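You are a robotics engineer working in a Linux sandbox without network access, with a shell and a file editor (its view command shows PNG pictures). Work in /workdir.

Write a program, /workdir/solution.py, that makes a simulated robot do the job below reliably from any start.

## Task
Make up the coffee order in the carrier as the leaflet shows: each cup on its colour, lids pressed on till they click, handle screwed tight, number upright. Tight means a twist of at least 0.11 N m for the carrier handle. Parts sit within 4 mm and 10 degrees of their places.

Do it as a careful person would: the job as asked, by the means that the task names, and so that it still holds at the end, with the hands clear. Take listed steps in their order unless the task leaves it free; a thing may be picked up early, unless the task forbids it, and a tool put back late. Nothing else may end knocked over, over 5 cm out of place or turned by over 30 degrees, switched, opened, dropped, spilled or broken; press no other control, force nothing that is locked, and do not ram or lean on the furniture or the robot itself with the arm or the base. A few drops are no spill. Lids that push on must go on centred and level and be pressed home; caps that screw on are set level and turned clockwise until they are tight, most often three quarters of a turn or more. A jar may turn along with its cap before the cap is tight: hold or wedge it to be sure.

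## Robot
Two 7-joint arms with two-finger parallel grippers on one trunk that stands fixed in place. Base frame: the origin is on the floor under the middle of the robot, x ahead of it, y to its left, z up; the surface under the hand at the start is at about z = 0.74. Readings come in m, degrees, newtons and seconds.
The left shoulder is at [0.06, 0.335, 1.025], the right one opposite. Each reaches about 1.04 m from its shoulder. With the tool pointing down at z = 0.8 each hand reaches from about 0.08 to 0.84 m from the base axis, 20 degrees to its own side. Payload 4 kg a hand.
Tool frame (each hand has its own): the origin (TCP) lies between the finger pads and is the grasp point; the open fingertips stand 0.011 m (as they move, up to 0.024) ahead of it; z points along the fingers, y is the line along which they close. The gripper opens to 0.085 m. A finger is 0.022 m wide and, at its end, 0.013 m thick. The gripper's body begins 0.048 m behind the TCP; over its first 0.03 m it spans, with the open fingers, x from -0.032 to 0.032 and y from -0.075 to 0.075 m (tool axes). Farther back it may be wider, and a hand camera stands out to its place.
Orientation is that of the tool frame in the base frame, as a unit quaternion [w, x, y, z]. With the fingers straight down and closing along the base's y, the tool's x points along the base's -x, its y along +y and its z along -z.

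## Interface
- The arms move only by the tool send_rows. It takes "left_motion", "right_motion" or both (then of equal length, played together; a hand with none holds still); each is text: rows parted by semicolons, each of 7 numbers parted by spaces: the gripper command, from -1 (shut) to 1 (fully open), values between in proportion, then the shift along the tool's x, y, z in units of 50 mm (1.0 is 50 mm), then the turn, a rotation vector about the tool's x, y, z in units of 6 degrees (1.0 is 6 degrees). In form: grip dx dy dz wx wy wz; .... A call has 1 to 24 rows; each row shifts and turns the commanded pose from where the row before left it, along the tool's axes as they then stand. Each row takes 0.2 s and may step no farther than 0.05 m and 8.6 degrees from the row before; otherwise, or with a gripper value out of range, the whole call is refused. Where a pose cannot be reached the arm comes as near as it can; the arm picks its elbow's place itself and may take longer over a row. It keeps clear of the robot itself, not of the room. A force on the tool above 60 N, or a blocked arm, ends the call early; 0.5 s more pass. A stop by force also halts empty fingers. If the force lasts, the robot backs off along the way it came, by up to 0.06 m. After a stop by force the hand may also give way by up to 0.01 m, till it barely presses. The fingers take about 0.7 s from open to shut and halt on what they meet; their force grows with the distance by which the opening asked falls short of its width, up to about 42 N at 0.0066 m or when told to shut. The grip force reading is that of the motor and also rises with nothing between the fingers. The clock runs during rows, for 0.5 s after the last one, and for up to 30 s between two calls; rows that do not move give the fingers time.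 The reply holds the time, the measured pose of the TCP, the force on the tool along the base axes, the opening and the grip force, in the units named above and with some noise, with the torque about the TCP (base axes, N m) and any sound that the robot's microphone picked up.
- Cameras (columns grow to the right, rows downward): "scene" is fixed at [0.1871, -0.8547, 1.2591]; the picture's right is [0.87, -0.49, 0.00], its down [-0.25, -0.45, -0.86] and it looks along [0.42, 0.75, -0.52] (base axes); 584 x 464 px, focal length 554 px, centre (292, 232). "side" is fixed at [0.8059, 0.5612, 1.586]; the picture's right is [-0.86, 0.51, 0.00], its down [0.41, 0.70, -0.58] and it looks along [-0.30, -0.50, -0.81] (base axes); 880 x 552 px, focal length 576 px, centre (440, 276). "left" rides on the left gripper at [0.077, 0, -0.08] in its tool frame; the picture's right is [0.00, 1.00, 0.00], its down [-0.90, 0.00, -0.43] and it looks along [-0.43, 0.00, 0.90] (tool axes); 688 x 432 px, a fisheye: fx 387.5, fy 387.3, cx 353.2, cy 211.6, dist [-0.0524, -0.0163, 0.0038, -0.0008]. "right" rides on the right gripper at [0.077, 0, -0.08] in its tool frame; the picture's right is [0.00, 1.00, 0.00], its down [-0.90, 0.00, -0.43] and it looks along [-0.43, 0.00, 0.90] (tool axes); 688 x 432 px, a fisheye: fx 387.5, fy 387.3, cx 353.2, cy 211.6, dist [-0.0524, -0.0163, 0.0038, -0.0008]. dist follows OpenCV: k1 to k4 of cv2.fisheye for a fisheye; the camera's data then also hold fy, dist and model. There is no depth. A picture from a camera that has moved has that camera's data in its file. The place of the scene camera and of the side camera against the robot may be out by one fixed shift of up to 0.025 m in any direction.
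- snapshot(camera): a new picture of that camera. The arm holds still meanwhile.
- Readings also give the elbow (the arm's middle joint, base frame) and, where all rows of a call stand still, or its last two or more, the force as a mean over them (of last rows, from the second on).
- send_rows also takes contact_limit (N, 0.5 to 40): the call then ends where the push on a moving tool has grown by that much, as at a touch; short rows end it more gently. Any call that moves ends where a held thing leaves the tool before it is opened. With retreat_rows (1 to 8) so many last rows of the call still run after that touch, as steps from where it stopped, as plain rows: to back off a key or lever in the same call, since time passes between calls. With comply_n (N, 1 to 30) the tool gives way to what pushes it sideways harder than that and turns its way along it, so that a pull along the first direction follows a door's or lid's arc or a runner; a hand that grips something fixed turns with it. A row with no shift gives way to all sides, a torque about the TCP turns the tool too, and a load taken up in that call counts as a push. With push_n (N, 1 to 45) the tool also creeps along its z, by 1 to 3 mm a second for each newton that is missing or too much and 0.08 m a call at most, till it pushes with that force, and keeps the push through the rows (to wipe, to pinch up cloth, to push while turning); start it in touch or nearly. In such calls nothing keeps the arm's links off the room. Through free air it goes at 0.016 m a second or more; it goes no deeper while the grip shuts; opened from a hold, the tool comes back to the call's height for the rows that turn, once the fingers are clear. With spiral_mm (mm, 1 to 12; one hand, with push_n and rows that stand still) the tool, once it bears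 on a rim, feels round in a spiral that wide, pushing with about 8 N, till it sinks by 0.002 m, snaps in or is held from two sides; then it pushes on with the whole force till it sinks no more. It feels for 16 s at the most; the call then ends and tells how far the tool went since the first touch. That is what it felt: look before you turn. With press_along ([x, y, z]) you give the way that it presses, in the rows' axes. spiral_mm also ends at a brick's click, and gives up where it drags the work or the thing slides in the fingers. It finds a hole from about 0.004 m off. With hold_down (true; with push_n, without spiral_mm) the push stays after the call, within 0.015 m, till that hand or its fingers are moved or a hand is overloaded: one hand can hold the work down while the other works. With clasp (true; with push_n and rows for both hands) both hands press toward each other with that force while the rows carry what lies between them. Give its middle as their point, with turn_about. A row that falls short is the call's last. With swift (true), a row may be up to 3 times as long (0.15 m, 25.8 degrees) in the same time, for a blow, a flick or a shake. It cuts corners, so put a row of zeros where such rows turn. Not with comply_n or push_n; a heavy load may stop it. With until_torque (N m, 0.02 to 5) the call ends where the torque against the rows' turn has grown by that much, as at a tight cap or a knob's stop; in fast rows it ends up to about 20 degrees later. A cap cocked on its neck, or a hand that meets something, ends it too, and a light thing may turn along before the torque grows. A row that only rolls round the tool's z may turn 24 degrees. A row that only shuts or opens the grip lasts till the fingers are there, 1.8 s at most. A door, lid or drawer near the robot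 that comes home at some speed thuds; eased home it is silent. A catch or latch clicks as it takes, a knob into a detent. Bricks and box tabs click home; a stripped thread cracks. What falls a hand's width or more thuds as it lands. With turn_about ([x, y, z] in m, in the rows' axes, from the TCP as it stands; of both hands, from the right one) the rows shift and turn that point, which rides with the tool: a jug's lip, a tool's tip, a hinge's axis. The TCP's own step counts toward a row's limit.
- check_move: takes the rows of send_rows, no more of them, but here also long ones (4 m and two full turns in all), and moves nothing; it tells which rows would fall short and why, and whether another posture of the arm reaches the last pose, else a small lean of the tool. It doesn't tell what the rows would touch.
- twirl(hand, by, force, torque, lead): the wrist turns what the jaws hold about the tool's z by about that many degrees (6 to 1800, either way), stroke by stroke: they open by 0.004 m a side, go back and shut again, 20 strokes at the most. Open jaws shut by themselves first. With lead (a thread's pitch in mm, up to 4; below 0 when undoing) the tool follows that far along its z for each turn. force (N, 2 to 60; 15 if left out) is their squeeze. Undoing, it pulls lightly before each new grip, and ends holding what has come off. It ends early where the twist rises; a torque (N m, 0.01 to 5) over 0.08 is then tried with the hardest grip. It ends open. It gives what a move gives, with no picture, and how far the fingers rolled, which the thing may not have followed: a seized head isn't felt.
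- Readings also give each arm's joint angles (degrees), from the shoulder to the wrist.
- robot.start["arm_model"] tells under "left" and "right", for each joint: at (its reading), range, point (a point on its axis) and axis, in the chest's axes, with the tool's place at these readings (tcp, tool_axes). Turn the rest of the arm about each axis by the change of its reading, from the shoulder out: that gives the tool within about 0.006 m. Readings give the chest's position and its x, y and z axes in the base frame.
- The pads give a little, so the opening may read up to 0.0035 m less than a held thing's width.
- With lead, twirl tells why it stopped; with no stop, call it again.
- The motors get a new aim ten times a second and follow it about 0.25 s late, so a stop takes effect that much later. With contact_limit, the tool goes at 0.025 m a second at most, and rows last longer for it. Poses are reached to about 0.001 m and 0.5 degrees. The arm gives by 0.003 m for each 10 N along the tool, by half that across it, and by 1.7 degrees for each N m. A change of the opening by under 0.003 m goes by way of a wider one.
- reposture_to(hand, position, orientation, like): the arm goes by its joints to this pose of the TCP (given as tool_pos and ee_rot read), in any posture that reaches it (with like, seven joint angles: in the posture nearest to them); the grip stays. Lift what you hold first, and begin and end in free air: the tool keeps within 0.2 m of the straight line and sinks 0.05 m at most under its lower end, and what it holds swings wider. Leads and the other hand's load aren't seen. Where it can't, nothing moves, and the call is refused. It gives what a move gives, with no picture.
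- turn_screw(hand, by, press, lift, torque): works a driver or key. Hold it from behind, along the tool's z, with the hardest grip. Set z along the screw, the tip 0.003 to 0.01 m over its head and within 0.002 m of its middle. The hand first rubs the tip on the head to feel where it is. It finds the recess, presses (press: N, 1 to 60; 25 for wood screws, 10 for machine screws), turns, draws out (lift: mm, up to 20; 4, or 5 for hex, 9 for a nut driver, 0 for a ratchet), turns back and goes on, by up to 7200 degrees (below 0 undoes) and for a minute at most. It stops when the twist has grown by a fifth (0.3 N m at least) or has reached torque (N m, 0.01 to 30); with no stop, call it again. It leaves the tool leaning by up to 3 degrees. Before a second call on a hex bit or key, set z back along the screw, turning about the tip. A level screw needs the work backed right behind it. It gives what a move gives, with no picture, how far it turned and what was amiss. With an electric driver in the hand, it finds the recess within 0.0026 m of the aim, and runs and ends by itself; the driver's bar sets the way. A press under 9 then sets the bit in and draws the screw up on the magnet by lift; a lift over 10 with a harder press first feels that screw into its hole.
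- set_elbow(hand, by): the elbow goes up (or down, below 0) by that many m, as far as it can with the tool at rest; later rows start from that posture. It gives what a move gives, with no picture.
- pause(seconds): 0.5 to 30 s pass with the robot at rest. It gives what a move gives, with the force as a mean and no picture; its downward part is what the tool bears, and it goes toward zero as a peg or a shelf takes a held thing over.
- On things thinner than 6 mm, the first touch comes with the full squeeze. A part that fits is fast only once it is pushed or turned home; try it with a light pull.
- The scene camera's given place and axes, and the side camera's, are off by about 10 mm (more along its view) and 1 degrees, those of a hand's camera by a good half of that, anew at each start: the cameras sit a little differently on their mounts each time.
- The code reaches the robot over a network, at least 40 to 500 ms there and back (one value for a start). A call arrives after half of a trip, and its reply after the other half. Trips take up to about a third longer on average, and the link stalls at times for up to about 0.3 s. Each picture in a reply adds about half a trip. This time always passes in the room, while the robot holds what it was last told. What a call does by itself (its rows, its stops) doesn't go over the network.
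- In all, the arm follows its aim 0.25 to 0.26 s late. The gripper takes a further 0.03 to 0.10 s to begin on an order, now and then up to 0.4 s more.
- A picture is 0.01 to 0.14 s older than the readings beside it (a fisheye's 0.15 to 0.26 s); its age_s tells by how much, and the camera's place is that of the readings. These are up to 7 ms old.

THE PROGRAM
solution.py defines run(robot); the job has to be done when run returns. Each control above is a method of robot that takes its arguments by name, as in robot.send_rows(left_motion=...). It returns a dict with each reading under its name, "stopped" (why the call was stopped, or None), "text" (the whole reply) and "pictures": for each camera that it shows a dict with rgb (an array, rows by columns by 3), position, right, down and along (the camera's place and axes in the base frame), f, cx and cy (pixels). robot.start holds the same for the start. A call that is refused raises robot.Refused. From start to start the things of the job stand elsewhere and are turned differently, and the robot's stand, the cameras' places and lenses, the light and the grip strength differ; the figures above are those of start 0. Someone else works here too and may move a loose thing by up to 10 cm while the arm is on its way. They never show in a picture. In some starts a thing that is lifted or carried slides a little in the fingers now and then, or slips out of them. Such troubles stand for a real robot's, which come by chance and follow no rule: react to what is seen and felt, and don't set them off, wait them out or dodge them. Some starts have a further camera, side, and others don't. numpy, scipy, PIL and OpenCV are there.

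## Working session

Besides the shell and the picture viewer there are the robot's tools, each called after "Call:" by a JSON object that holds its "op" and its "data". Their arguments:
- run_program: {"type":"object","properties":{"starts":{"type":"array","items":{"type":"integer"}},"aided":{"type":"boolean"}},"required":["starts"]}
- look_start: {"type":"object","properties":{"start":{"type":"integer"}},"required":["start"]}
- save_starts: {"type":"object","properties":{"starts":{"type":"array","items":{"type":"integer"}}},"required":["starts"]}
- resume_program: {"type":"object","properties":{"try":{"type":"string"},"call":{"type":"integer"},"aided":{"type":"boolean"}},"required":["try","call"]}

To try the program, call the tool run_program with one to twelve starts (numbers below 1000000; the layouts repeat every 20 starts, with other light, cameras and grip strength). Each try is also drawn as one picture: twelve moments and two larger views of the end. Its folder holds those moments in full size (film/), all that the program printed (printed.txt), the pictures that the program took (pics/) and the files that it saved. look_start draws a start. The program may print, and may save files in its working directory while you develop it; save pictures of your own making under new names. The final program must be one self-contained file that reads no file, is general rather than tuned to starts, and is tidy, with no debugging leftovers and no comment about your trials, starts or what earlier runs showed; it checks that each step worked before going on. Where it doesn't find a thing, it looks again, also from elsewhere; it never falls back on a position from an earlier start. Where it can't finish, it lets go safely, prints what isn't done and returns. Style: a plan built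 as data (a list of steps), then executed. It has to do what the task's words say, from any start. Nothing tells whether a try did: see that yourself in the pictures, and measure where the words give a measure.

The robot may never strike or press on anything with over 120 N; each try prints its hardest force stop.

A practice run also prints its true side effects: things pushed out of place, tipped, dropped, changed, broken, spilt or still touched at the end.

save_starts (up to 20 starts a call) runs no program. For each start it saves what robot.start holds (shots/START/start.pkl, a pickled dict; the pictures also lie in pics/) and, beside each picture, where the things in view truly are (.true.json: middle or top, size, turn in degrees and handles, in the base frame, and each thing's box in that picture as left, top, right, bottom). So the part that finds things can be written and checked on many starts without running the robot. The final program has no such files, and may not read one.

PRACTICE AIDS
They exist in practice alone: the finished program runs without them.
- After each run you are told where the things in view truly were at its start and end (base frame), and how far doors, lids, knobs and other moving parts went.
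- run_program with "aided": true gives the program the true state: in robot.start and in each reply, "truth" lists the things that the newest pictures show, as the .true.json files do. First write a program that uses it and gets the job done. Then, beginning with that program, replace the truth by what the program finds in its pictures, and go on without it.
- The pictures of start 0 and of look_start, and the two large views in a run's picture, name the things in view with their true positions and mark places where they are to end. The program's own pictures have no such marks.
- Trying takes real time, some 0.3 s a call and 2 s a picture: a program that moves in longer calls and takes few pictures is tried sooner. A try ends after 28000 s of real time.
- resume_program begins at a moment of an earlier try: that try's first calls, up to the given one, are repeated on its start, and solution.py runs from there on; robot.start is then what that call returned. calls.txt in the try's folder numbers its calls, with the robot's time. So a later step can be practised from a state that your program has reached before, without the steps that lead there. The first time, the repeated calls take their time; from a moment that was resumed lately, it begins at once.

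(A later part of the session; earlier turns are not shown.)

```bash
cd /workdir; cat src/g_job.py
```

```text
# ---------------------------------------------------------------- the job

ATTEMPTS = 10           # at each step of the plan
NEAR = 0.035            # the last look is taken from this far over a grip or a seat's rim
HIGH = 0.31             # a hand this far over the table passes the leaflet too
PLAY = 0.004            # how far a part may sit off the middle of its seat
TIGHT = 0.16            # N m
PRESS = 10              # N, on the handle while it is turned
THREAD_LEAD = 0.002
STROKE_ROLL = 135       # a stroke on the handle rolls the wrist from this angle to its opposite
OVERVIEW = ((0.39, 0.13, 10), (0.68, 0.13, 25), (0.70, 0.42, 25), (0.38, 0.42, 5))   # x, y to the hand's own side, pitch
CALIBRATION = ((0.27, -125, 0), (0.26, -40, 25), (0.33, 45, 0), (0.27, 130, -15))    # distance, heading, pitch
DETOUR_YAWS = (-30, 0, 30, 150, 180, 210)    # with these a hand leans to the side as it turns a part over
TOPPLING = 100          # a tilt from which a part that stood on its head settles on its side
NUDGES = np.array([(0, 0), (-1, 0), (1, 0), (0, 1), (0, -1), (-2, 0), (2, 0)]) * 0.0018


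class Seat(NamedTuple):
    kind: str
    place: tuple        # of the part's foot, in the carrier's axes
    entry: float        # how far over that place the part first meets anything
    colour: str = ""    # of the cup


@dataclass
class Errand:
    """A part on its way to its seat."""
    thing: Thing
    seat: Seat
    transfer: Transfer
    refuge: Thing = None        # the part as it is to be put down if it doesn't go to the seat
    hold: np.ndarray = None     # its pose in the tool frame when it was gripped
    view: View = None           # the hand's view of it then


def heard_click(reply):
    return any(sound in reply["text"] for sound in ("snap", "click"))


class Job:
    def __init__(self, robot):
        self.link = Link(robot)
        self.arms = [Arm(self.link, side) for side in ("left", "right")]
        self.scene = Scene()
        self.views = []         # the latest ones from high up
        self.errand = None
        self.failures = []      # the errands that went wrong
        self.attempt = 0

    # ------------------------------------------------------------ moving and looking

    def go(self, arm, goal, floor, depth=0.0):
        relief = self.scene.relief(arm.load)
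        if not arm.travel(goal, relief, floor, depth):
            if not arm.load:
                arm.untangle(self.parking(arm))
            if not arm.travel(goal, relief, floor, depth):
                raise Trouble(f"the {arm.side} hand has no clear way")

    def rise(self, arm):
        arm.straight(at_height(arm.pose, max(arm.pose[2, 3], self.scene.table_z + HOVER)), 0.04)

    def parking(self, arm):
        return tool_pose((0.42, 0.5 * arm.outward, self.scene.table_z + HIGH + 0.01), 25 * arm.outward)

    def park(self, arm):
        goal = self.parking(arm)
        if gap(arm.pose, goal) > 0.08:
            self.go(arm, goal, goal[2, 3])

    def make_ready(self, arm):
        """Get the other arm out of the way, and this one into a posture from which it can move freely."""
        self.park(self.arms[arm is self.arms[0]])
        if arm.tangled:
            arm.untangle(self.parking(arm))

    def look(self, arm):
        return View(self.link.call("snapshot", camera=arm.side)["pictures"][arm.side], arm, self.arms)

    def look_at(self, arm, target, distance, heading, pitch, height=HOVER):
        """A list with a view of the target from about the wished place; empty if the hand can't get there."""
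        self.make_ready(arm)
        relief, floor = self.scene.relief(), self.scene.table_z + height
        changes = np.stack(np.meshgrid((0, 0.04, 0.08, 0.14), np.arange(-60, 61, 15), np.arange(-30, 31, 10)), -1).reshape(-1, 3)
        changes = changes[np.argsort(np.linalg.norm(changes / (0.04, 20, 10), axis=1))]
        poses = viewpoints(target, *(changes + (distance, heading, pitch)).T)
        poses = poses[(poses[:, 2, 3] >= floor) & (arm.posture(poses)[0] > 8)]
        for pose in poses[relief.room(up(poses, -0.03), arm.opening) >= Relief.MARGINS[-1]][:4]:
            if arm.travel(pose, relief, floor):
                return [self.look(arm)]
        return []

    def overview(self):
        """Views of the whole table; each further attempt takes them from other places."""
        turn = (0, 40, -40)[self.attempt % 3]
        distance, height = (0.36, HOVER) if self.attempt and self.scene.all("leaflet") else (0.42, HIGH)
        views = []
        for arm in self.arms:
            arm.opening = FULL_OPENING
            own = [view for x, y, pitch in OVERVIEW for view in
                   self.look_at(arm, (x, y * arm.outward, self.scene.table_z), distance, turn * arm.outward, pitch, height)]
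            if not own:
                raise Trouble(f"the {arm.side} hand can't look over the table")
            arm.table_shade = table_shade(own)
            views += own
        return views

    # ------------------------------------------------------------ finding things

    def find_carrier(self):
        """Find the carrier and the leaflet behind it, and calibrate both hand cameras on the carrier."""
        scene = self.scene = Scene()
        for arm in self.arms:
            arm.mount, arm.calibrated = np.eye(4), False
        self.views = self.overview()
        for kind in ("carrier", "leaflet"):
            scene.things += scene.search(kind, self.views, TABLE_AREA)
            if not scene.all(kind):
                raise Trouble(f"the {kind} is not to be seen")
        carrier, leaflet = scene.things
        heights = []
        for arm in self.arms[::-1]:
            views = [view for distance, turn, pitch in CALIBRATION for view in
                     self.look_at(arm, carrier.middle, distance, arm.azimuth(carrier.pose) + turn + 10 * self.attempt, pitch)]
            result = calibrate(arm, views, carrier, [leaflet]) if len(views) > 2 else Fit(0.0, np.eye(4))
            if result.support < 0.65:
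                raise Trouble(f"the {arm.side} camera could not be calibrated")
            result.move([carrier])
            arm.calibrated = True
            heights.append(carrier.pose[2, 3])
            self.views += views
        scene.table_z = carrier.pose[2, 3] = float(np.mean(heights))
        if not any(scene.find_again(leaflet, self.views, area) for area in (around(leaflet.pose, reach=0.06), TABLE_AREA)):
            raise Trouble("the leaflet is not to be seen")

    def find_parts(self):
        if self.attempt:
            self.views = self.views[-8:] + self.overview()
        if not self.scene.take_stock(self.views):
            raise Trouble("not every part has been seen")
        self.views = []

    def locate(self, arm, thing, last, seat=None):
        """Find a thing: where it was, round there and the last pose, in its seat, or anywhere on the table."""
        scene, views = self.scene, []
        area = around(thing.pose, last)
        target = at_height(frame((*area.mean(1), 0)), scene.table_z)
        for turn in (0, 70, -70):
            views += self.look_at(arm, target[:3, 3], 0.27 + gap(thing.pose, last) / 2, arm.azimuth(target) + turn, 10)
            if views and (scene.confirm(thing, views) or scene.find_again(thing, views, area)):
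                return
        if views and seat and gap(self.pose_in(seat), last) < 0.15:
            elsewhere = thing.pose, thing.base
            thing.pose, thing.base = self.pose_in(seat), scene.carrier
            if any(scene.confirm(thing, [view]) for view in views):
                return
            thing.pose, thing.base = elsewhere
        if not scene.find_again(thing, self.overview(), TABLE_AREA):
            raise Trouble(f"the {thing.name} is not to be seen")

    def check_on(self, thing, view):
        """Correct the thing's pose and notice what has been moved near it; whether the view bears the thing out."""
        scene = self.scene
        for stray in scene.strays(view, thing.pose):
            if stray is thing or scene.find_again(stray, [view], around(stray.pose)):
                raise Trouble(f"the {stray.name} has been moved")
        if thing.base:
            scene.track(thing.base, [view])
        return scene.track(thing, [view])

    # ------------------------------------------------------------ gripping and letting go

    def seize(self, arm, thing, grip, take):
        """Come down on the thing in two stages, looking before each, and close the fingers on it."""
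        scene, reach, hover = self.scene, inverse(thing.pose) @ take, self.scene.table_z + HOVER

        def aim():
            return at_height(levelled(thing.pose @ reach), take[2, 3])

        self.make_ready(arm)
        arm.opening = grip.opening
        self.go(arm, at_height(take, hover), hover, hover - take[2, 3])
        self.check_on(thing, self.look(arm))
        arm.straight(up(aim(), NEAR), 0.04, rest=2)
        if not self.check_on(thing, self.look(arm)):
            raise Trouble(f"the {thing.name} is not under the hand")
        if scene.relief(thing).room(up(aim(), 0.001)[None], grip.opening)[0] < 0:
            raise Trouble(f"there is no room for the fingers round the {thing.name}")
        arm.settle(up(aim(), NEAR), 0.0012)
        if arm.straight(aim(), 0.02, contact_limit=6)["stopped"]:
            raise Trouble(f"the fingers touched something beside the {thing.name}")
        arm.settle(aim(), 0.001)
        arm.set_opening(grip.width - grip.squeeze)
        if not arm.holding or abs(arm.width - grip.width) > 0.0035:
            raise Trouble(f"the fingers did not close on the {thing.name}")

    def release(self, arm, grip):
        arm.load = None
        arm.set_opening(grip.opening)
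        arm.straight(up(arm.pose, NEAR), rest=2)

    def pick_up(self, errand):
        thing, (_, arm, grip, take, stance, _) = errand.thing, errand.transfer
        self.errand, thing.pose = errand, stance
        self.seize(arm, thing, grip, take)
        errand.refuge, errand.view = replace(thing), self.look(arm)
        arm.hold = errand.hold = pinched(inverse(arm.pose) @ thing.pose, grip)
        arm.load, thing.base = thing, None

    def let_go(self):
        """End the errand with empty hands; a part that is still held is put down by touch."""
        arm, grip, refuge = self.errand.transfer.arm, self.errand.transfer.grip, self.errand.refuge
        if arm.load:
            if arm.holding:
                goal = levelled(refuge.pose @ inverse(arm.hold))
                arm.travel(up(goal, NEAR), self.scene.relief(arm.load), arm.pose[2, 3] + SLIDE, NEAR)
                arm.straight(at_height(arm.pose, goal[2, 3] - 0.008), 0.01, contact_limit=3)
            arm.load.pose, arm.load.base = refuge.pose, refuge.base
        self.release(arm, grip)
        self.rise(arm)

    def recover(self):
        """After trouble with a part: let go, and see afresh where the carrier and the part are."""
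        if self.errand:
            arm, thing = self.errand.transfer.arm, self.errand.thing
            last = arm.pose
            self.let_go()
            for base in {self.scene.carrier, thing.base} - {None}:
                self.locate(arm, base, base.pose)
            self.locate(arm, thing, last, self.errand.seat)
            self.failures.append(self.errand)
            self.errand = None

    # ------------------------------------------------------------ bringing parts to their seats

    def cup_under(self, seat):
        return [cup for cup in self.scene.all("cup") if seat.kind == "lid" and cup.colour == seat.colour]

    def pose_in(self, seat):
        pose = self.scene.carrier.pose @ upright(*seat.place)
        for cup in self.cup_under(seat):
            pose[:2, 3] = cup.pose[:2, 3]
        return pose

    def loose(self, kind):
        return [thing for thing in self.scene.all(kind) if not thing.seat]

    def ways(self, thing, rests, relief):
        """The transfers of the thing to any of these poses; a lying biscuit may be taken by either end."""
        stances = [thing.pose] + [thing.reversed] * (thing.kind == "biscuit" and thing.lying)
        return [way for stance in stances for way in transfers(self.arms, replace(thing, pose=stance), rests, relief)]

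    def ways_in(self, thing, seat, relief):
        return self.ways(thing, self.pose_in(seat) @ spins(thing.kind), relief) if thing.colour in ("", seat.colour) else []

    def choose(self, seats):
        """The easiest errand of the best pairing of loose parts with these seats; None if no hand can do any."""
        def worth(errand):
            if errand is None:
                return -100.0
            return errand.transfer.score - 2 * sum(
                failed.thing is errand.thing and np.linalg.norm(turn_between(failed.transfer.take, errand.transfer.take)) < 5
                for failed in self.failures)

        parts, best = self.loose(seats[0].kind), {}
        for thing in parts:
            relief = self.scene.relief(thing)
            for seat in seats:
                errands = (Errand(thing, seat, way) for way in self.ways_in(thing, seat, relief))
                best[thing, seat] = max(errands, key=worth, default=None)
        pairings = ([best[pair] for pair in zip(parts, order)] for order in permutations(seats))
        return max(max(pairings, key=lambda errands: sum(map(worth, errands))), key=worth)

    def detour(self, thing, seats):
        """An errand to a clear spot from which the part can go to a seat, or on which it lies ready to be stood up."""
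        relief, spots = self.scene.relief(thing), self.scene.clear_spots(thing)[:60]
        other_tilts = [] if tilt_of(thing.pose) < 45 else [round(tilt_of(thing.pose))] if thing.lying else [TOPPLING]
        for tilt, spot in product([0] + other_tilts, spots):
            rest = resting(thing.kind, tilt, self.scene.table_z + 0.002)
            rests = np.array([upright(*spot, 0, yaw) @ shifted(rest.pose, rest.middle * (-1, -1, 0)) for yaw in DETOUR_YAWS])
            way = max(self.ways(thing, rests, relief), key=lambda way: way.score, default=None)
            if way and (tilt or any(self.ways_in(replace(thing, pose=way.rest), seat, relief) for seat in seats)):
                return Errand(thing, None, way)
        raise Trouble(f"no hand can bring the {thing.name} to its place")

    def set_aside(self, seats):
        """Put a part that can't go straight to its seat down elsewhere, to be gripped afresh."""
        parts = self.loose(seats[0].kind)
        errand = self.detour(parts[self.attempt % len(parts)], seats)
        self.pick_up(errand)
        errand.refuge = replace(errand.thing, pose=errand.transfer.rest)
        self.recover()
        raise Trouble(f"the {errand.thing.name} had to be set aside first")

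    def regard_load(self, errand):
        """See how the part lies in the fingers and where its seat is."""
        thing, arm, grip = errand.thing, errand.transfer.arm, errand.transfer.grip
        if not arm.holding:
            raise Trouble(f"the {thing.name} has slipped out")
        view = self.look(arm)
        thing.pose = arm.pose @ errand.hold
        self.scene.track_held(thing, errand.view, view, arm.pose, grip)
        arm.hold = inverse(arm.pose) @ thing.pose
        if not self.scene.track(self.scene.carrier, [view]):
            raise Trouble("the carrier is not under the hand")
        for cup in self.cup_under(errand.seat):
            self.scene.track(cup, [view], spread=0.0005)    # the lid may hide nearly all of it

    def feel_way_in(self, arm, seat, goal):
        """Lower the part by touch to the goal; whether it went in. A lid is pressed until it clicks."""
        reply = arm.straight(up(goal, seat.entry + 0.002), 0.01, contact_limit=3)
        if not reply["stopped"]:
            arm.settle(up(goal, seat.entry + 0.002))
            reply = arm.straight(up(goal, -0.012), 0.01 if seat.kind == "lid" else 0.004, contact_limit=3)
        inside = bool(reply["stopped"]) and arm.holding and arm.pose[2, 3] - goal[2, 3] < seat.entry / 2
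        if seat.kind != "lid":
            return inside
        for force in (10, 20):
            if inside and not heard_click(reply):
                reply = arm.send([arm.row()] * 6, push_n=force)
        return heard_click(reply)

    def lower(self, errand, spin):
        """Carry the part over its seat and put it in with this spin, trying again beside a rim that it meets."""
        seat, arm = errand.seat, errand.transfer.arm

        def aim():
            return levelled(self.pose_in(seat) @ spin @ inverse(arm.hold))

        self.go(arm, up(aim(), seat.entry + NEAR), arm.pose[2, 3] + SLIDE, seat.entry + NEAR)
        for nudge in NUDGES:
            self.regard_load(errand)
            goal = shifted(aim(), tool_pose((0, 0, 0), heading_of(arm.pose))[:3, :2] @ nudge)
            if self.feel_way_in(arm, seat, goal):
                return
            arm.straight(up(goal, seat.entry + NEAR), rest=2)
        raise Trouble(f"the {errand.thing.name} does not go into its place")

    def fill(self, *seats):
        """Bring a part to each of the seats."""
        while empty := [seat for seat in seats if seat not in self.scene.filled]:
            errand = self.choose(empty) or self.set_aside(empty)
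            thing, seat, arm = errand.thing, errand.seat, errand.transfer.arm
            spin = inverse(self.pose_in(seat)) @ errand.transfer.rest
            self.pick_up(errand)
            self.lower(errand, spin)
            thing.pose, thing.base = self.pose_in(seat) @ spin, self.scene.carrier
            thing.pose[:2, 3] = (arm.pose @ arm.hold)[:2, 3]
            self.release(arm, GRIPS[thing.kind])
            if not self.sits_in(thing, seat, [self.look(arm)]):
                raise Trouble(f"the {thing.name} did not stay in its place")
            self.rise(arm)
            thing.seat, self.errand = seat, None

    def sits_in(self, thing, seat, views):
        self.scene.track(self.scene.carrier, views)
        return self.scene.track(thing, views) and tilt_of(thing.pose) < 8 \
            and np.linalg.norm((thing.pose - self.pose_in(seat))[:2, 3]) < PLAY

    # ------------------------------------------------------------ the handle

    def twist(self, arm):
        """The torque against clockwise turning, as a mean of several readings."""
        readings = [arm.reading("moment")[2]]
        while len(readings) < 4 and np.mean(readings) > 0.04:
            self.link.call("pause", seconds=0.5)
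            readings.append(arm.reading("moment")[2])
        return float(np.mean(readings))

    def stroke(self, arm, handle):
        """Turn the gripped handle while pressing it down, which holds the carrier still; whether it is tight."""
        twist, small_steps = 0.0, 0
        for _ in range(30):
            rows, before = int((arm.roll + STROKE_ROLL) / 5), arm.roll
            if twist > TIGHT or rows < 1:
                break
            if arm.reading("contact_force")[2] < 0.6 * PRESS:
                arm.send([arm.row()] * 6, push_n=PRESS)
            if small_steps > 0 or twist > 0.05:
                arm.send([arm.row(turn=(0, 0, 2.5))], push_n=PRESS)
                small_steps -= 1
            elif arm.send([arm.row(turn=(0, 0, 5))] * min(rows, 24), push_n=PRESS, until_torque=0.08)["stopped"]:
                small_steps = 4
            sunk = handle.pose[2, 3] - THREAD_LEAD * (before - arm.roll) / 360
            handle.pose[2, 3] = max(sunk, self.scene.carrier.pose[2, 3] + THREAD_END)
            twist = self.twist(arm)
        return twist > TIGHT

    def screw(self, seat):
        """Screw the handle down, stroke by stroke, until the twist shows it tight."""
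        self.fill(seat)
        scene, handle, grip = self.scene, self.scene.filled[seat], GRIPS["handle"]
        for _ in range(7):
            transfer = winding_grip(self.arms, handle, scene.relief(handle), STROKE_ROLL)
            self.errand = Errand(handle, seat, transfer)
            self.seize(transfer.arm, handle, grip, transfer.take)
            tight = self.stroke(transfer.arm, handle)
            self.release(transfer.arm, grip)
            view = self.look(transfer.arm)
            self.rise(transfer.arm)
            self.errand = None
            if tight:
                scene.track(scene.carrier, [view])
                fit([handle], [view], scene.things, (0.002, 0.002, 0.003, 0, 0, 0)).move([handle])
                if handle.pose[2, 3] - scene.carrier.pose[2, 3] > (THREAD_START + THREAD_END) / 2:
                    raise Trouble("the handle binds before it is down")
                return
        raise Trouble("the handle does not get tight")

    # ------------------------------------------------------------ the end

    def inspect(self):
        """Look at the finished order from three sides."""
        carrier = self.scene.carrier
        arm = self.arms[int(carrier.pose[1, 3] < 0)]
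        arm.opening = FULL_OPENING
        views = [view for turn in (-110, 0, 110) for view in
                 self.look_at(arm, carrier.middle, 0.3, arm.azimuth(carrier.pose) + turn + 25 * self.attempt, 10, HOVER + 0.02)]
        amiss = [thing.name for seat, thing in self.scene.filled.items()
                 if seat.kind in COVERED and not (views and self.sits_in(thing, seat, views))]
        if amiss:
            raise Trouble(f"not seen in place: {', '.join(amiss)}")

    def carry_out(self, step):
        """Do a step of the plan, recovering from trouble; whether it got done."""
        for self.attempt in range(step.attempts):
            try:
                self.recover()
                step.action(self, *step.seats)
                return True
            except Trouble as trouble:
                print(f"{step.title}: {trouble}")
        return False

    def withdraw(self):
        """Leave both hands empty and well clear."""
        try:
            if self.errand:
                self.let_go()
            for arm in self.arms:
                self.park(arm)
        except Trouble as trouble:
            print(f"withdraw: {trouble}")


class Step(NamedTuple):
    title: str
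    action: object
    seats: list = ()
    attempts: int = ATTEMPTS


HANDLE_SEAT = Seat("handle", (0, 0, THREAD_START), 0.013)
COVERED = ("handle", "lid", "biscuit", "tag")

PLAN = [
    Step("find the carrier", Job.find_carrier, attempts=4),
    Step("find the parts", Job.find_parts, attempts=4),
    Step("set the handle on its thread", Job.fill, [HANDLE_SEAT]),
    Step("screw the handle tight", Job.screw, [HANDLE_SEAT], attempts=4),
    Step("put in the milk portions", Job.fill, [Seat("milk", (0, side * MILK_WELL_Y, FLOOR_Z), 0.014) for side in (1, -1)]),
    Step("put each cup on its colour", Job.fill,
         [Seat("cup", (*well, FLOOR_Z), 0.026, colour) for colour, well in WELLS.items()]),
    Step("press the lids on", Job.fill,
         [Seat("lid", (*well, FLOOR_Z + LID_SEAT), 0.008, colour) for colour, well in WELLS.items()]),
    Step("put in the biscuits", Job.fill,
         [Seat("biscuit", (side * BISCUIT_SLOT_X, SLOT_Y, FLOOR_Z), 0.025) for side in (1, -1)]),
    Step("put in the number tag", Job.fill, [Seat("tag", (0, SLOT_Y, FLOOR_Z), 0.023)]),
    Step("check the finished order", Job.inspect, attempts=2),
]


def run(robot):
    job, remaining = Job(robot), list(PLAN)
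    while remaining and job.carry_out(remaining[0]):
        remaining.pop(0)
    job.withdraw()
    print(f"Not done: {'; '.join(step.title for step in remaining)}." if remaining else "The order is made up.")
```

```bash
cd /workdir; cat src/a_head.py src/b_things.py
```

```text
"""Make up the coffee order in the carrier, in the order of the leaflet.

The hand cameras survey the table and are calibrated on the carrier's coloured rings. Each part
is then looked at, gripped, looked at again in the fingers, lowered by touch and checked.
Lengths are in metres and angles in degrees. A pose is a 4 x 4 matrix in the base frame, and a
thing's origin is the middle of its foot.
"""
from dataclasses import dataclass, replace
from functools import cached_property
from itertools import islice, permutations, product
from typing import NamedTuple

import cv2
import numpy as np
from scipy.spatial import ConvexHull
from scipy.spatial.transform import Rotation


class Trouble(Exception):
    """A step did not go as it should."""


# ---------------------------------------------------------------- poses

def frame(position=(0, 0, 0), turn=(0, 0, 0)):
    """The pose with this position and rotation vector."""
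    pose = np.eye(4)
    pose[:3, :3] = Rotation.from_rotvec(turn, degrees=True).as_matrix()
    pose[:3, 3] = position
    return pose


def upright(x, y, z, yaw=0.0):
    return frame((x, y, z), (0, 0, yaw))


def inverse(pose):
    return np.linalg.inv(pose)


def apply(pose, points):
    """Points, given in the axes of one or many poses, in the base frame."""
    turned = np.asarray(points, float) @ np.swapaxes(pose[..., :3, :3], -1, -2)
    return turned + (pose[..., None, :3, 3] if pose.ndim > 2 else pose[:3, 3])


def shifted(pose, by):
    moved = pose.copy()
    moved[..., :3, 3] += by
    return moved


def up(pose, by):
    return shifted(pose, (0, 0, by))


def at_height(pose, z):
    moved = pose.copy()
    moved[..., 2, 3] = z
    return moved


def turn_between(a, b):
    """The rotation vector that takes pose a to pose b, in the axes of a."""
    return Rotation.from_matrix(a[:3, :3].T @ b[:3, :3]).as_rotvec(degrees=True)


def gap(a, b):
    return float(np.linalg.norm(a[:3, 3] - b[:3, 3]))


def wrap(angle):
    return (angle + 180.0) % 360.0 - 180.0


def unit(vectors):
    return vectors / (np.linalg.norm(vectors, axis=-1, keepdims=True) + 1e-12)


def yaw_of(pose):
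    return float(np.degrees(np.arctan2(pose[1, 0], pose[0, 0])))


def tilt_of(pose):
    return float(np.degrees(np.arccos(np.clip(pose[2, 2], -1, 1))))


def tool_pose(position, heading, pitch=0.0):
    """Fingers down, the camera's side towards the heading, the tips pitched towards that side."""
    heading, pitch = np.broadcast_arrays(np.radians(heading), np.radians(pitch))
    ch, sh, cp, sp = np.cos(heading), np.sin(heading), np.cos(pitch), np.sin(pitch)
    pose = np.zeros(heading.shape + (4, 4))
    pose[..., :3, 0] = np.stack([ch * cp, sh * cp, sp], -1)
    pose[..., :3, 1] = np.stack([sh, -ch, 0 * ch], -1)
    pose[..., :3, 2] = np.stack([ch * sp, sh * sp, -cp], -1)
    pose[..., :3, 3] = position
    pose[..., 3, 3] = 1
    return pose


def heading_of(pose):
    return np.degrees(np.arctan2(pose[..., 0, 1], -pose[..., 1, 1]))


def pitch_of(pose):
    return np.degrees(np.arctan2(pose[..., 2, 0], -pose[..., 2, 2]))


def levelled(pose):
    """The nearest tool pose whose fingers close along a level line."""
    return tool_pose(pose[..., :3, 3], heading_of(pose), pitch_of(pose))


# ---------------------------------------------------------------- the things and the hand

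def circle(radius, z, x=0.0, y=0.0, count=48):
    angle = np.linspace(0, 2 * np.pi, count, endpoint=False)
    return np.stack([x + radius * np.cos(angle), y + radius * np.sin(angle), z + 0 * angle], -1)


def cone(r0, r1, z0, z1, x=0.0, y=0.0):
    return np.vstack([circle(r0, z0, x, y), circle(r1, z1, x, y)])


def block(xs, ys, zs, spacing=1.0):
    """Points on the faces of a box with these ranges."""
    ticks = [np.linspace(lo, hi, int(np.ceil(abs(hi - lo) / spacing)) + 1) for lo, hi in (xs, ys, zs)]
    grid = np.stack(np.meshgrid(*ticks, indexing="ij"), -1)
    outside = np.ones(grid.shape[:3], bool)
    outside[1:-1, 1:-1, 1:-1] = False
    return grid[outside]


def brick(length, depth, z0, z1, x=0.0, y=0.0):
    return block((x - length / 2, x + length / 2), (y - depth / 2, y + depth / 2), (z0, z1))


TABLE_Z = 0.74
WELLS = {"red": (-0.074, 0.044), "green": (0.074, 0.044), "blue": (-0.074, -0.044), "yellow": (0.074, -0.044)}
RING_RADIUS, RING_Z, FLOOR_Z = 0.0302, 0.029, 0.005
MILK_WELL_Y, SLOT_Y, BISCUIT_SLOT_X = 0.058, -0.101, 0.074
PIN_TOP, THREAD_START, THREAD_END, LID_SEAT = 0.027, 0.017, 0.011, 0.057
CADDY_SLOTS = (("tag", -0.042), ("biscuit", 0.030), ("biscuit", 0.095))
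CADDY_FLOOR = 0.014

# Each kind of thing as a list of convex pieces.
SHAPES = {
    "cup": [cone(0.022, 0.0298, 0, 0.06), cone(0.031, 0.031, 0.0605, 0.0615)],
    "lid": [cone(0.0335, 0.0335, 0, 0.0053), cone(0.0255, 0.0255, 0.0053, 0.016)],
    "milk": [cone(0.0135, 0.0163, 0, 0.025), cone(0.018, 0.018, 0.0253, 0.026)],
    "handle": [cone(0.0112, 0.0112, 0, 0.0195), cone(0.0065, 0.0065, 0.0195, 0.0985),
               np.vstack([cone(0.019, 0.019, 0.0985, 0.1116), circle(0.0162, 0.115)])],
    "biscuit": [np.vstack([brick(0.0274, 0.0078, 0.001, 0.059), brick(0.0254, 0.0098, 0.001, 0.059),
                           brick(0.0254, 0.0078, 0, 0.06)])],
    "tag": [brick(0.0496, 0.003, 0, 0.06)],
    "carrier": [brick(0.236, 0.206, 0, FLOOR_Z, y=-0.015), cone(0.0045, 0.0045, 0, PIN_TOP),
                brick(0.058, 0.0114, 0, 0.025, y=SLOT_Y)]
    + [cone(0.032, 0.032, 0, RING_Z, x, y) for x, y in WELLS.values()]
    + [cone(0.0195, 0.0195, 0, 0.017, y=s * MILK_WELL_Y) for s in (-1, 1)]
    + [brick(0.037, 0.0186, 0, 0.027, s * BISCUIT_SLOT_X, SLOT_Y) for s in (-1, 1)],
    "caddy": [brick(0.26, 0.06, 0, CADDY_FLOOR), cone(0.005, 0.005, 0, 0.03, x=-0.105)]
    + [brick(0.058 if kind == "tag" else 0.037, 0.0114 if kind == "tag" else 0.0186, 0, 0.033, x)
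       for kind, x in CADDY_SLOTS],
    "leaflet": [np.vstack([brick(0.42, 0.193, 0, 0.002, y=0.0965), brick(0.42, 0.004, 0.262, 0.265, y=0.169)])],
}
FACES = {kind: [np.unique(ConvexHull(piece[::3] if len(piece) > 48 else piece).equations.round(6), axis=0)
                for piece in pieces] for kind, pieces in SHAPES.items()}
BOUNDS = {kind: ((points.min(0) + points.max(0)) / 2, np.linalg.norm(np.ptp(points, axis=0)) / 2)
          for kind, points in ((kind, np.vstack(pieces)) for kind, pieces in SHAPES.items())}

# What shows of each kind in a picture: the outlines of these pieces, and these lines on it.
OUTLINES = dict(SHAPES, carrier=SHAPES["carrier"][:1], caddy=SHAPES["caddy"][:1])
LINES = {
    "carrier": [circle(RING_RADIUS + s * 0.0018, RING_Z, x, y) for x, y in WELLS.values() for s in (-1, 1)]
    + [brick(0.0325, 0.0145, 0.027, 0.027, s * BISCUIT_SLOT_X, SLOT_Y) for s in (-1, 1)]
    + [brick(0.0545, 0.0075, 0.025, 0.025, y=SLOT_Y)],
    "cup": [circle(0.0287, 0.062)],
    "milk": [circle(0.0135, 0)] + [circle(radius, 0.026) for radius in (0.0135, 0.0152, 0.018)],
    "handle": [circle(0.0162, 0.115)],
    "tag": [brick(0.0496, 0.003, 0.06, 0.06)],
}
ROUND = ("cup", "lid", "milk", "handle")


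@dataclass(eq=False)
class Thing:
    kind: str
    pose: np.ndarray
    colour: str = ""
    base: "Thing" = None    # the carrier or the caddy, if it stands in one
    seat: tuple = None      # its place in the carrier, once it is there

    @property
    def name(self):
        return f"{self.colour} {self.kind}".strip()

    @property
    def middle(self):
        return apply(self.pose, BOUNDS[self.kind][0])

    @property
    def lying(self):
        return 20 < tilt_of(self.pose) < 160

    @property
    def reversed(self):
        """Its pose if its two ends are taken for each other."""
        return self.pose @ frame(2 * BOUNDS[self.kind][0], (0, 180, 0))

    def pieces(self):
        return [apply(self.pose, piece) for piece in SHAPES[self.kind]]


FULL_OPENING = 0.085
CAMERA_PLACE, CAMERA_PITCH = np.array([0.077, 0.0, -0.08]), 25.5


def tip_depth(opening):
    """How far the fingertips stand ahead of the TCP."""
    return float(np.sqrt(0.0575 ** 2 - (opening / 2 - 0.0057) ** 2)) - 0.033


def hand_pieces(opening, spacing=1.0):
    """The hand as convex pieces in the tool frame; the first two are the fingers, the next six their links."""
    tip, y = tip_depth(opening), opening / 2
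    one_side = [
        block((-0.011, 0.011), (y, y + 0.013), (tip - 0.042, tip), spacing / 2),
        block((-0.014, 0.014), (y, y + 0.031), (tip - 0.058, tip - 0.040), spacing),
        np.vstack([block((-0.0195, 0.0195), (at - 0.008, at + 0.008), (z, z), spacing) for at, z in
                   np.linspace((y + 0.008, tip - 0.042), (0.016, -0.078), 5)]),
        block((-0.014, 0.014), (0.056, 0.075), (-0.092, -0.033), spacing)]
    return [piece * (1, side, 1) for piece in one_side for side in (1, -1)] + [
        block((-0.022, 0.022), (-0.06, 0.06), (-0.1, -0.048), spacing),
        block((-0.038, 0.038), (-0.038, 0.038), (-0.2, -0.1), spacing * 1.5),
        block((-0.057, -0.034), (-0.018, 0.018), (-0.128, -0.083), spacing),
        block((0.036, 0.098), (-0.017, 0.017), (-0.125, -0.081), spacing),
        block((0.03, 0.082), (-0.048, 0.048), (-0.17, -0.135), spacing * 1.5),
        block((-0.048, 0.048), (-0.048, 0.048), (-0.36, -0.2), spacing * 3)]


class Relief:
    """The height of everything that stands on the table, for judging clearances."""
    CELL, CORNER, SIZE = 0.002, np.array([0.0, -0.9]), (900, 640)
    MARGINS = (0.002, 0.004, 0.008, 0.012, 0.018, 0.026)

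    def __init__(self, things, table_z):
        self.table_z = table_z
        self.corners = [piece[:, :2] for thing in things for piece in thing.pieces()]
        self.heights = np.zeros(self.SIZE, np.float32)
        self.grown = {0: self.heights}
        for thing in things:
            for piece, faces in zip(thing.pieces(), FACES[thing.kind]):
                outline = (piece[:, :2] - self.CORNER) / self.CELL
                covered = cv2.fillConvexPoly(np.zeros(self.SIZE, np.uint8), cv2.convexHull(np.int32(outline * 16)), 1, shift=4)
                cells = cv2.findNonZero(covered)
                if cells is None:
                    continue
                columns, rows = cells[:, 0].T
                roof = faces @ inverse(thing.pose)
                roof = roof[roof[:, 2] > 0.2]
                below = (cells[:, 0] * self.CELL + self.CORNER) @ roof[:, :2].T + roof[:, 3] - 0.001 * (1 - roof[:, 2])
                self.heights[rows, columns] = np.maximum(self.heights[rows, columns], (-below / roof[:, 2]).min(1))

    def under(self, points, margin=0):
        """The greatest height within the margin around each point."""
        if margin not in self.grown:
            across = 2 * round(margin / self.CELL) + 1
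            disc = cv2.getStructuringElement(cv2.MORPH_ELLIPSE, (across, across))
            self.grown[margin] = cv2.dilate(self.heights, disc)
        cell = ((points[..., :2] - self.CORNER) / self.CELL + 0.5).astype(np.int32)
        return self.grown[margin][cell[..., 1].clip(0, self.SIZE[0] - 1), cell[..., 0].clip(0, self.SIZE[1] - 1)]

    def surrounds(self, places, ends):
        """Whether the places lie between the things and the ends of a way, and so over the table."""
        sides = ConvexHull(np.vstack([ends, *self.corners])).equations
        return (places @ sides[:, :2].T + sides[:, 2] < 0.005).all()

    def room(self, poses, opening):
        """For each tool pose, the margin by which the hand can come straight down to it."""
        pieces = hand_pieces(opening, 0.012)
        points = apply(poses, np.vstack(pieces))
        headroom = np.where(np.arange(points.shape[1]) < 2 * len(pieces[0]), 0.0, 0.6)
        room = np.full(len(poses), -1.0)
        free = np.flatnonzero((points[..., 2] > self.table_z + 0.001 + 0.015 * headroom).all(1))
        for margin in self.MARGINS:
            free = free[(points[free, :, 2] > self.under(points[free], margin) + margin * headroom).all(1)]
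            room[free] = margin
        return room
```

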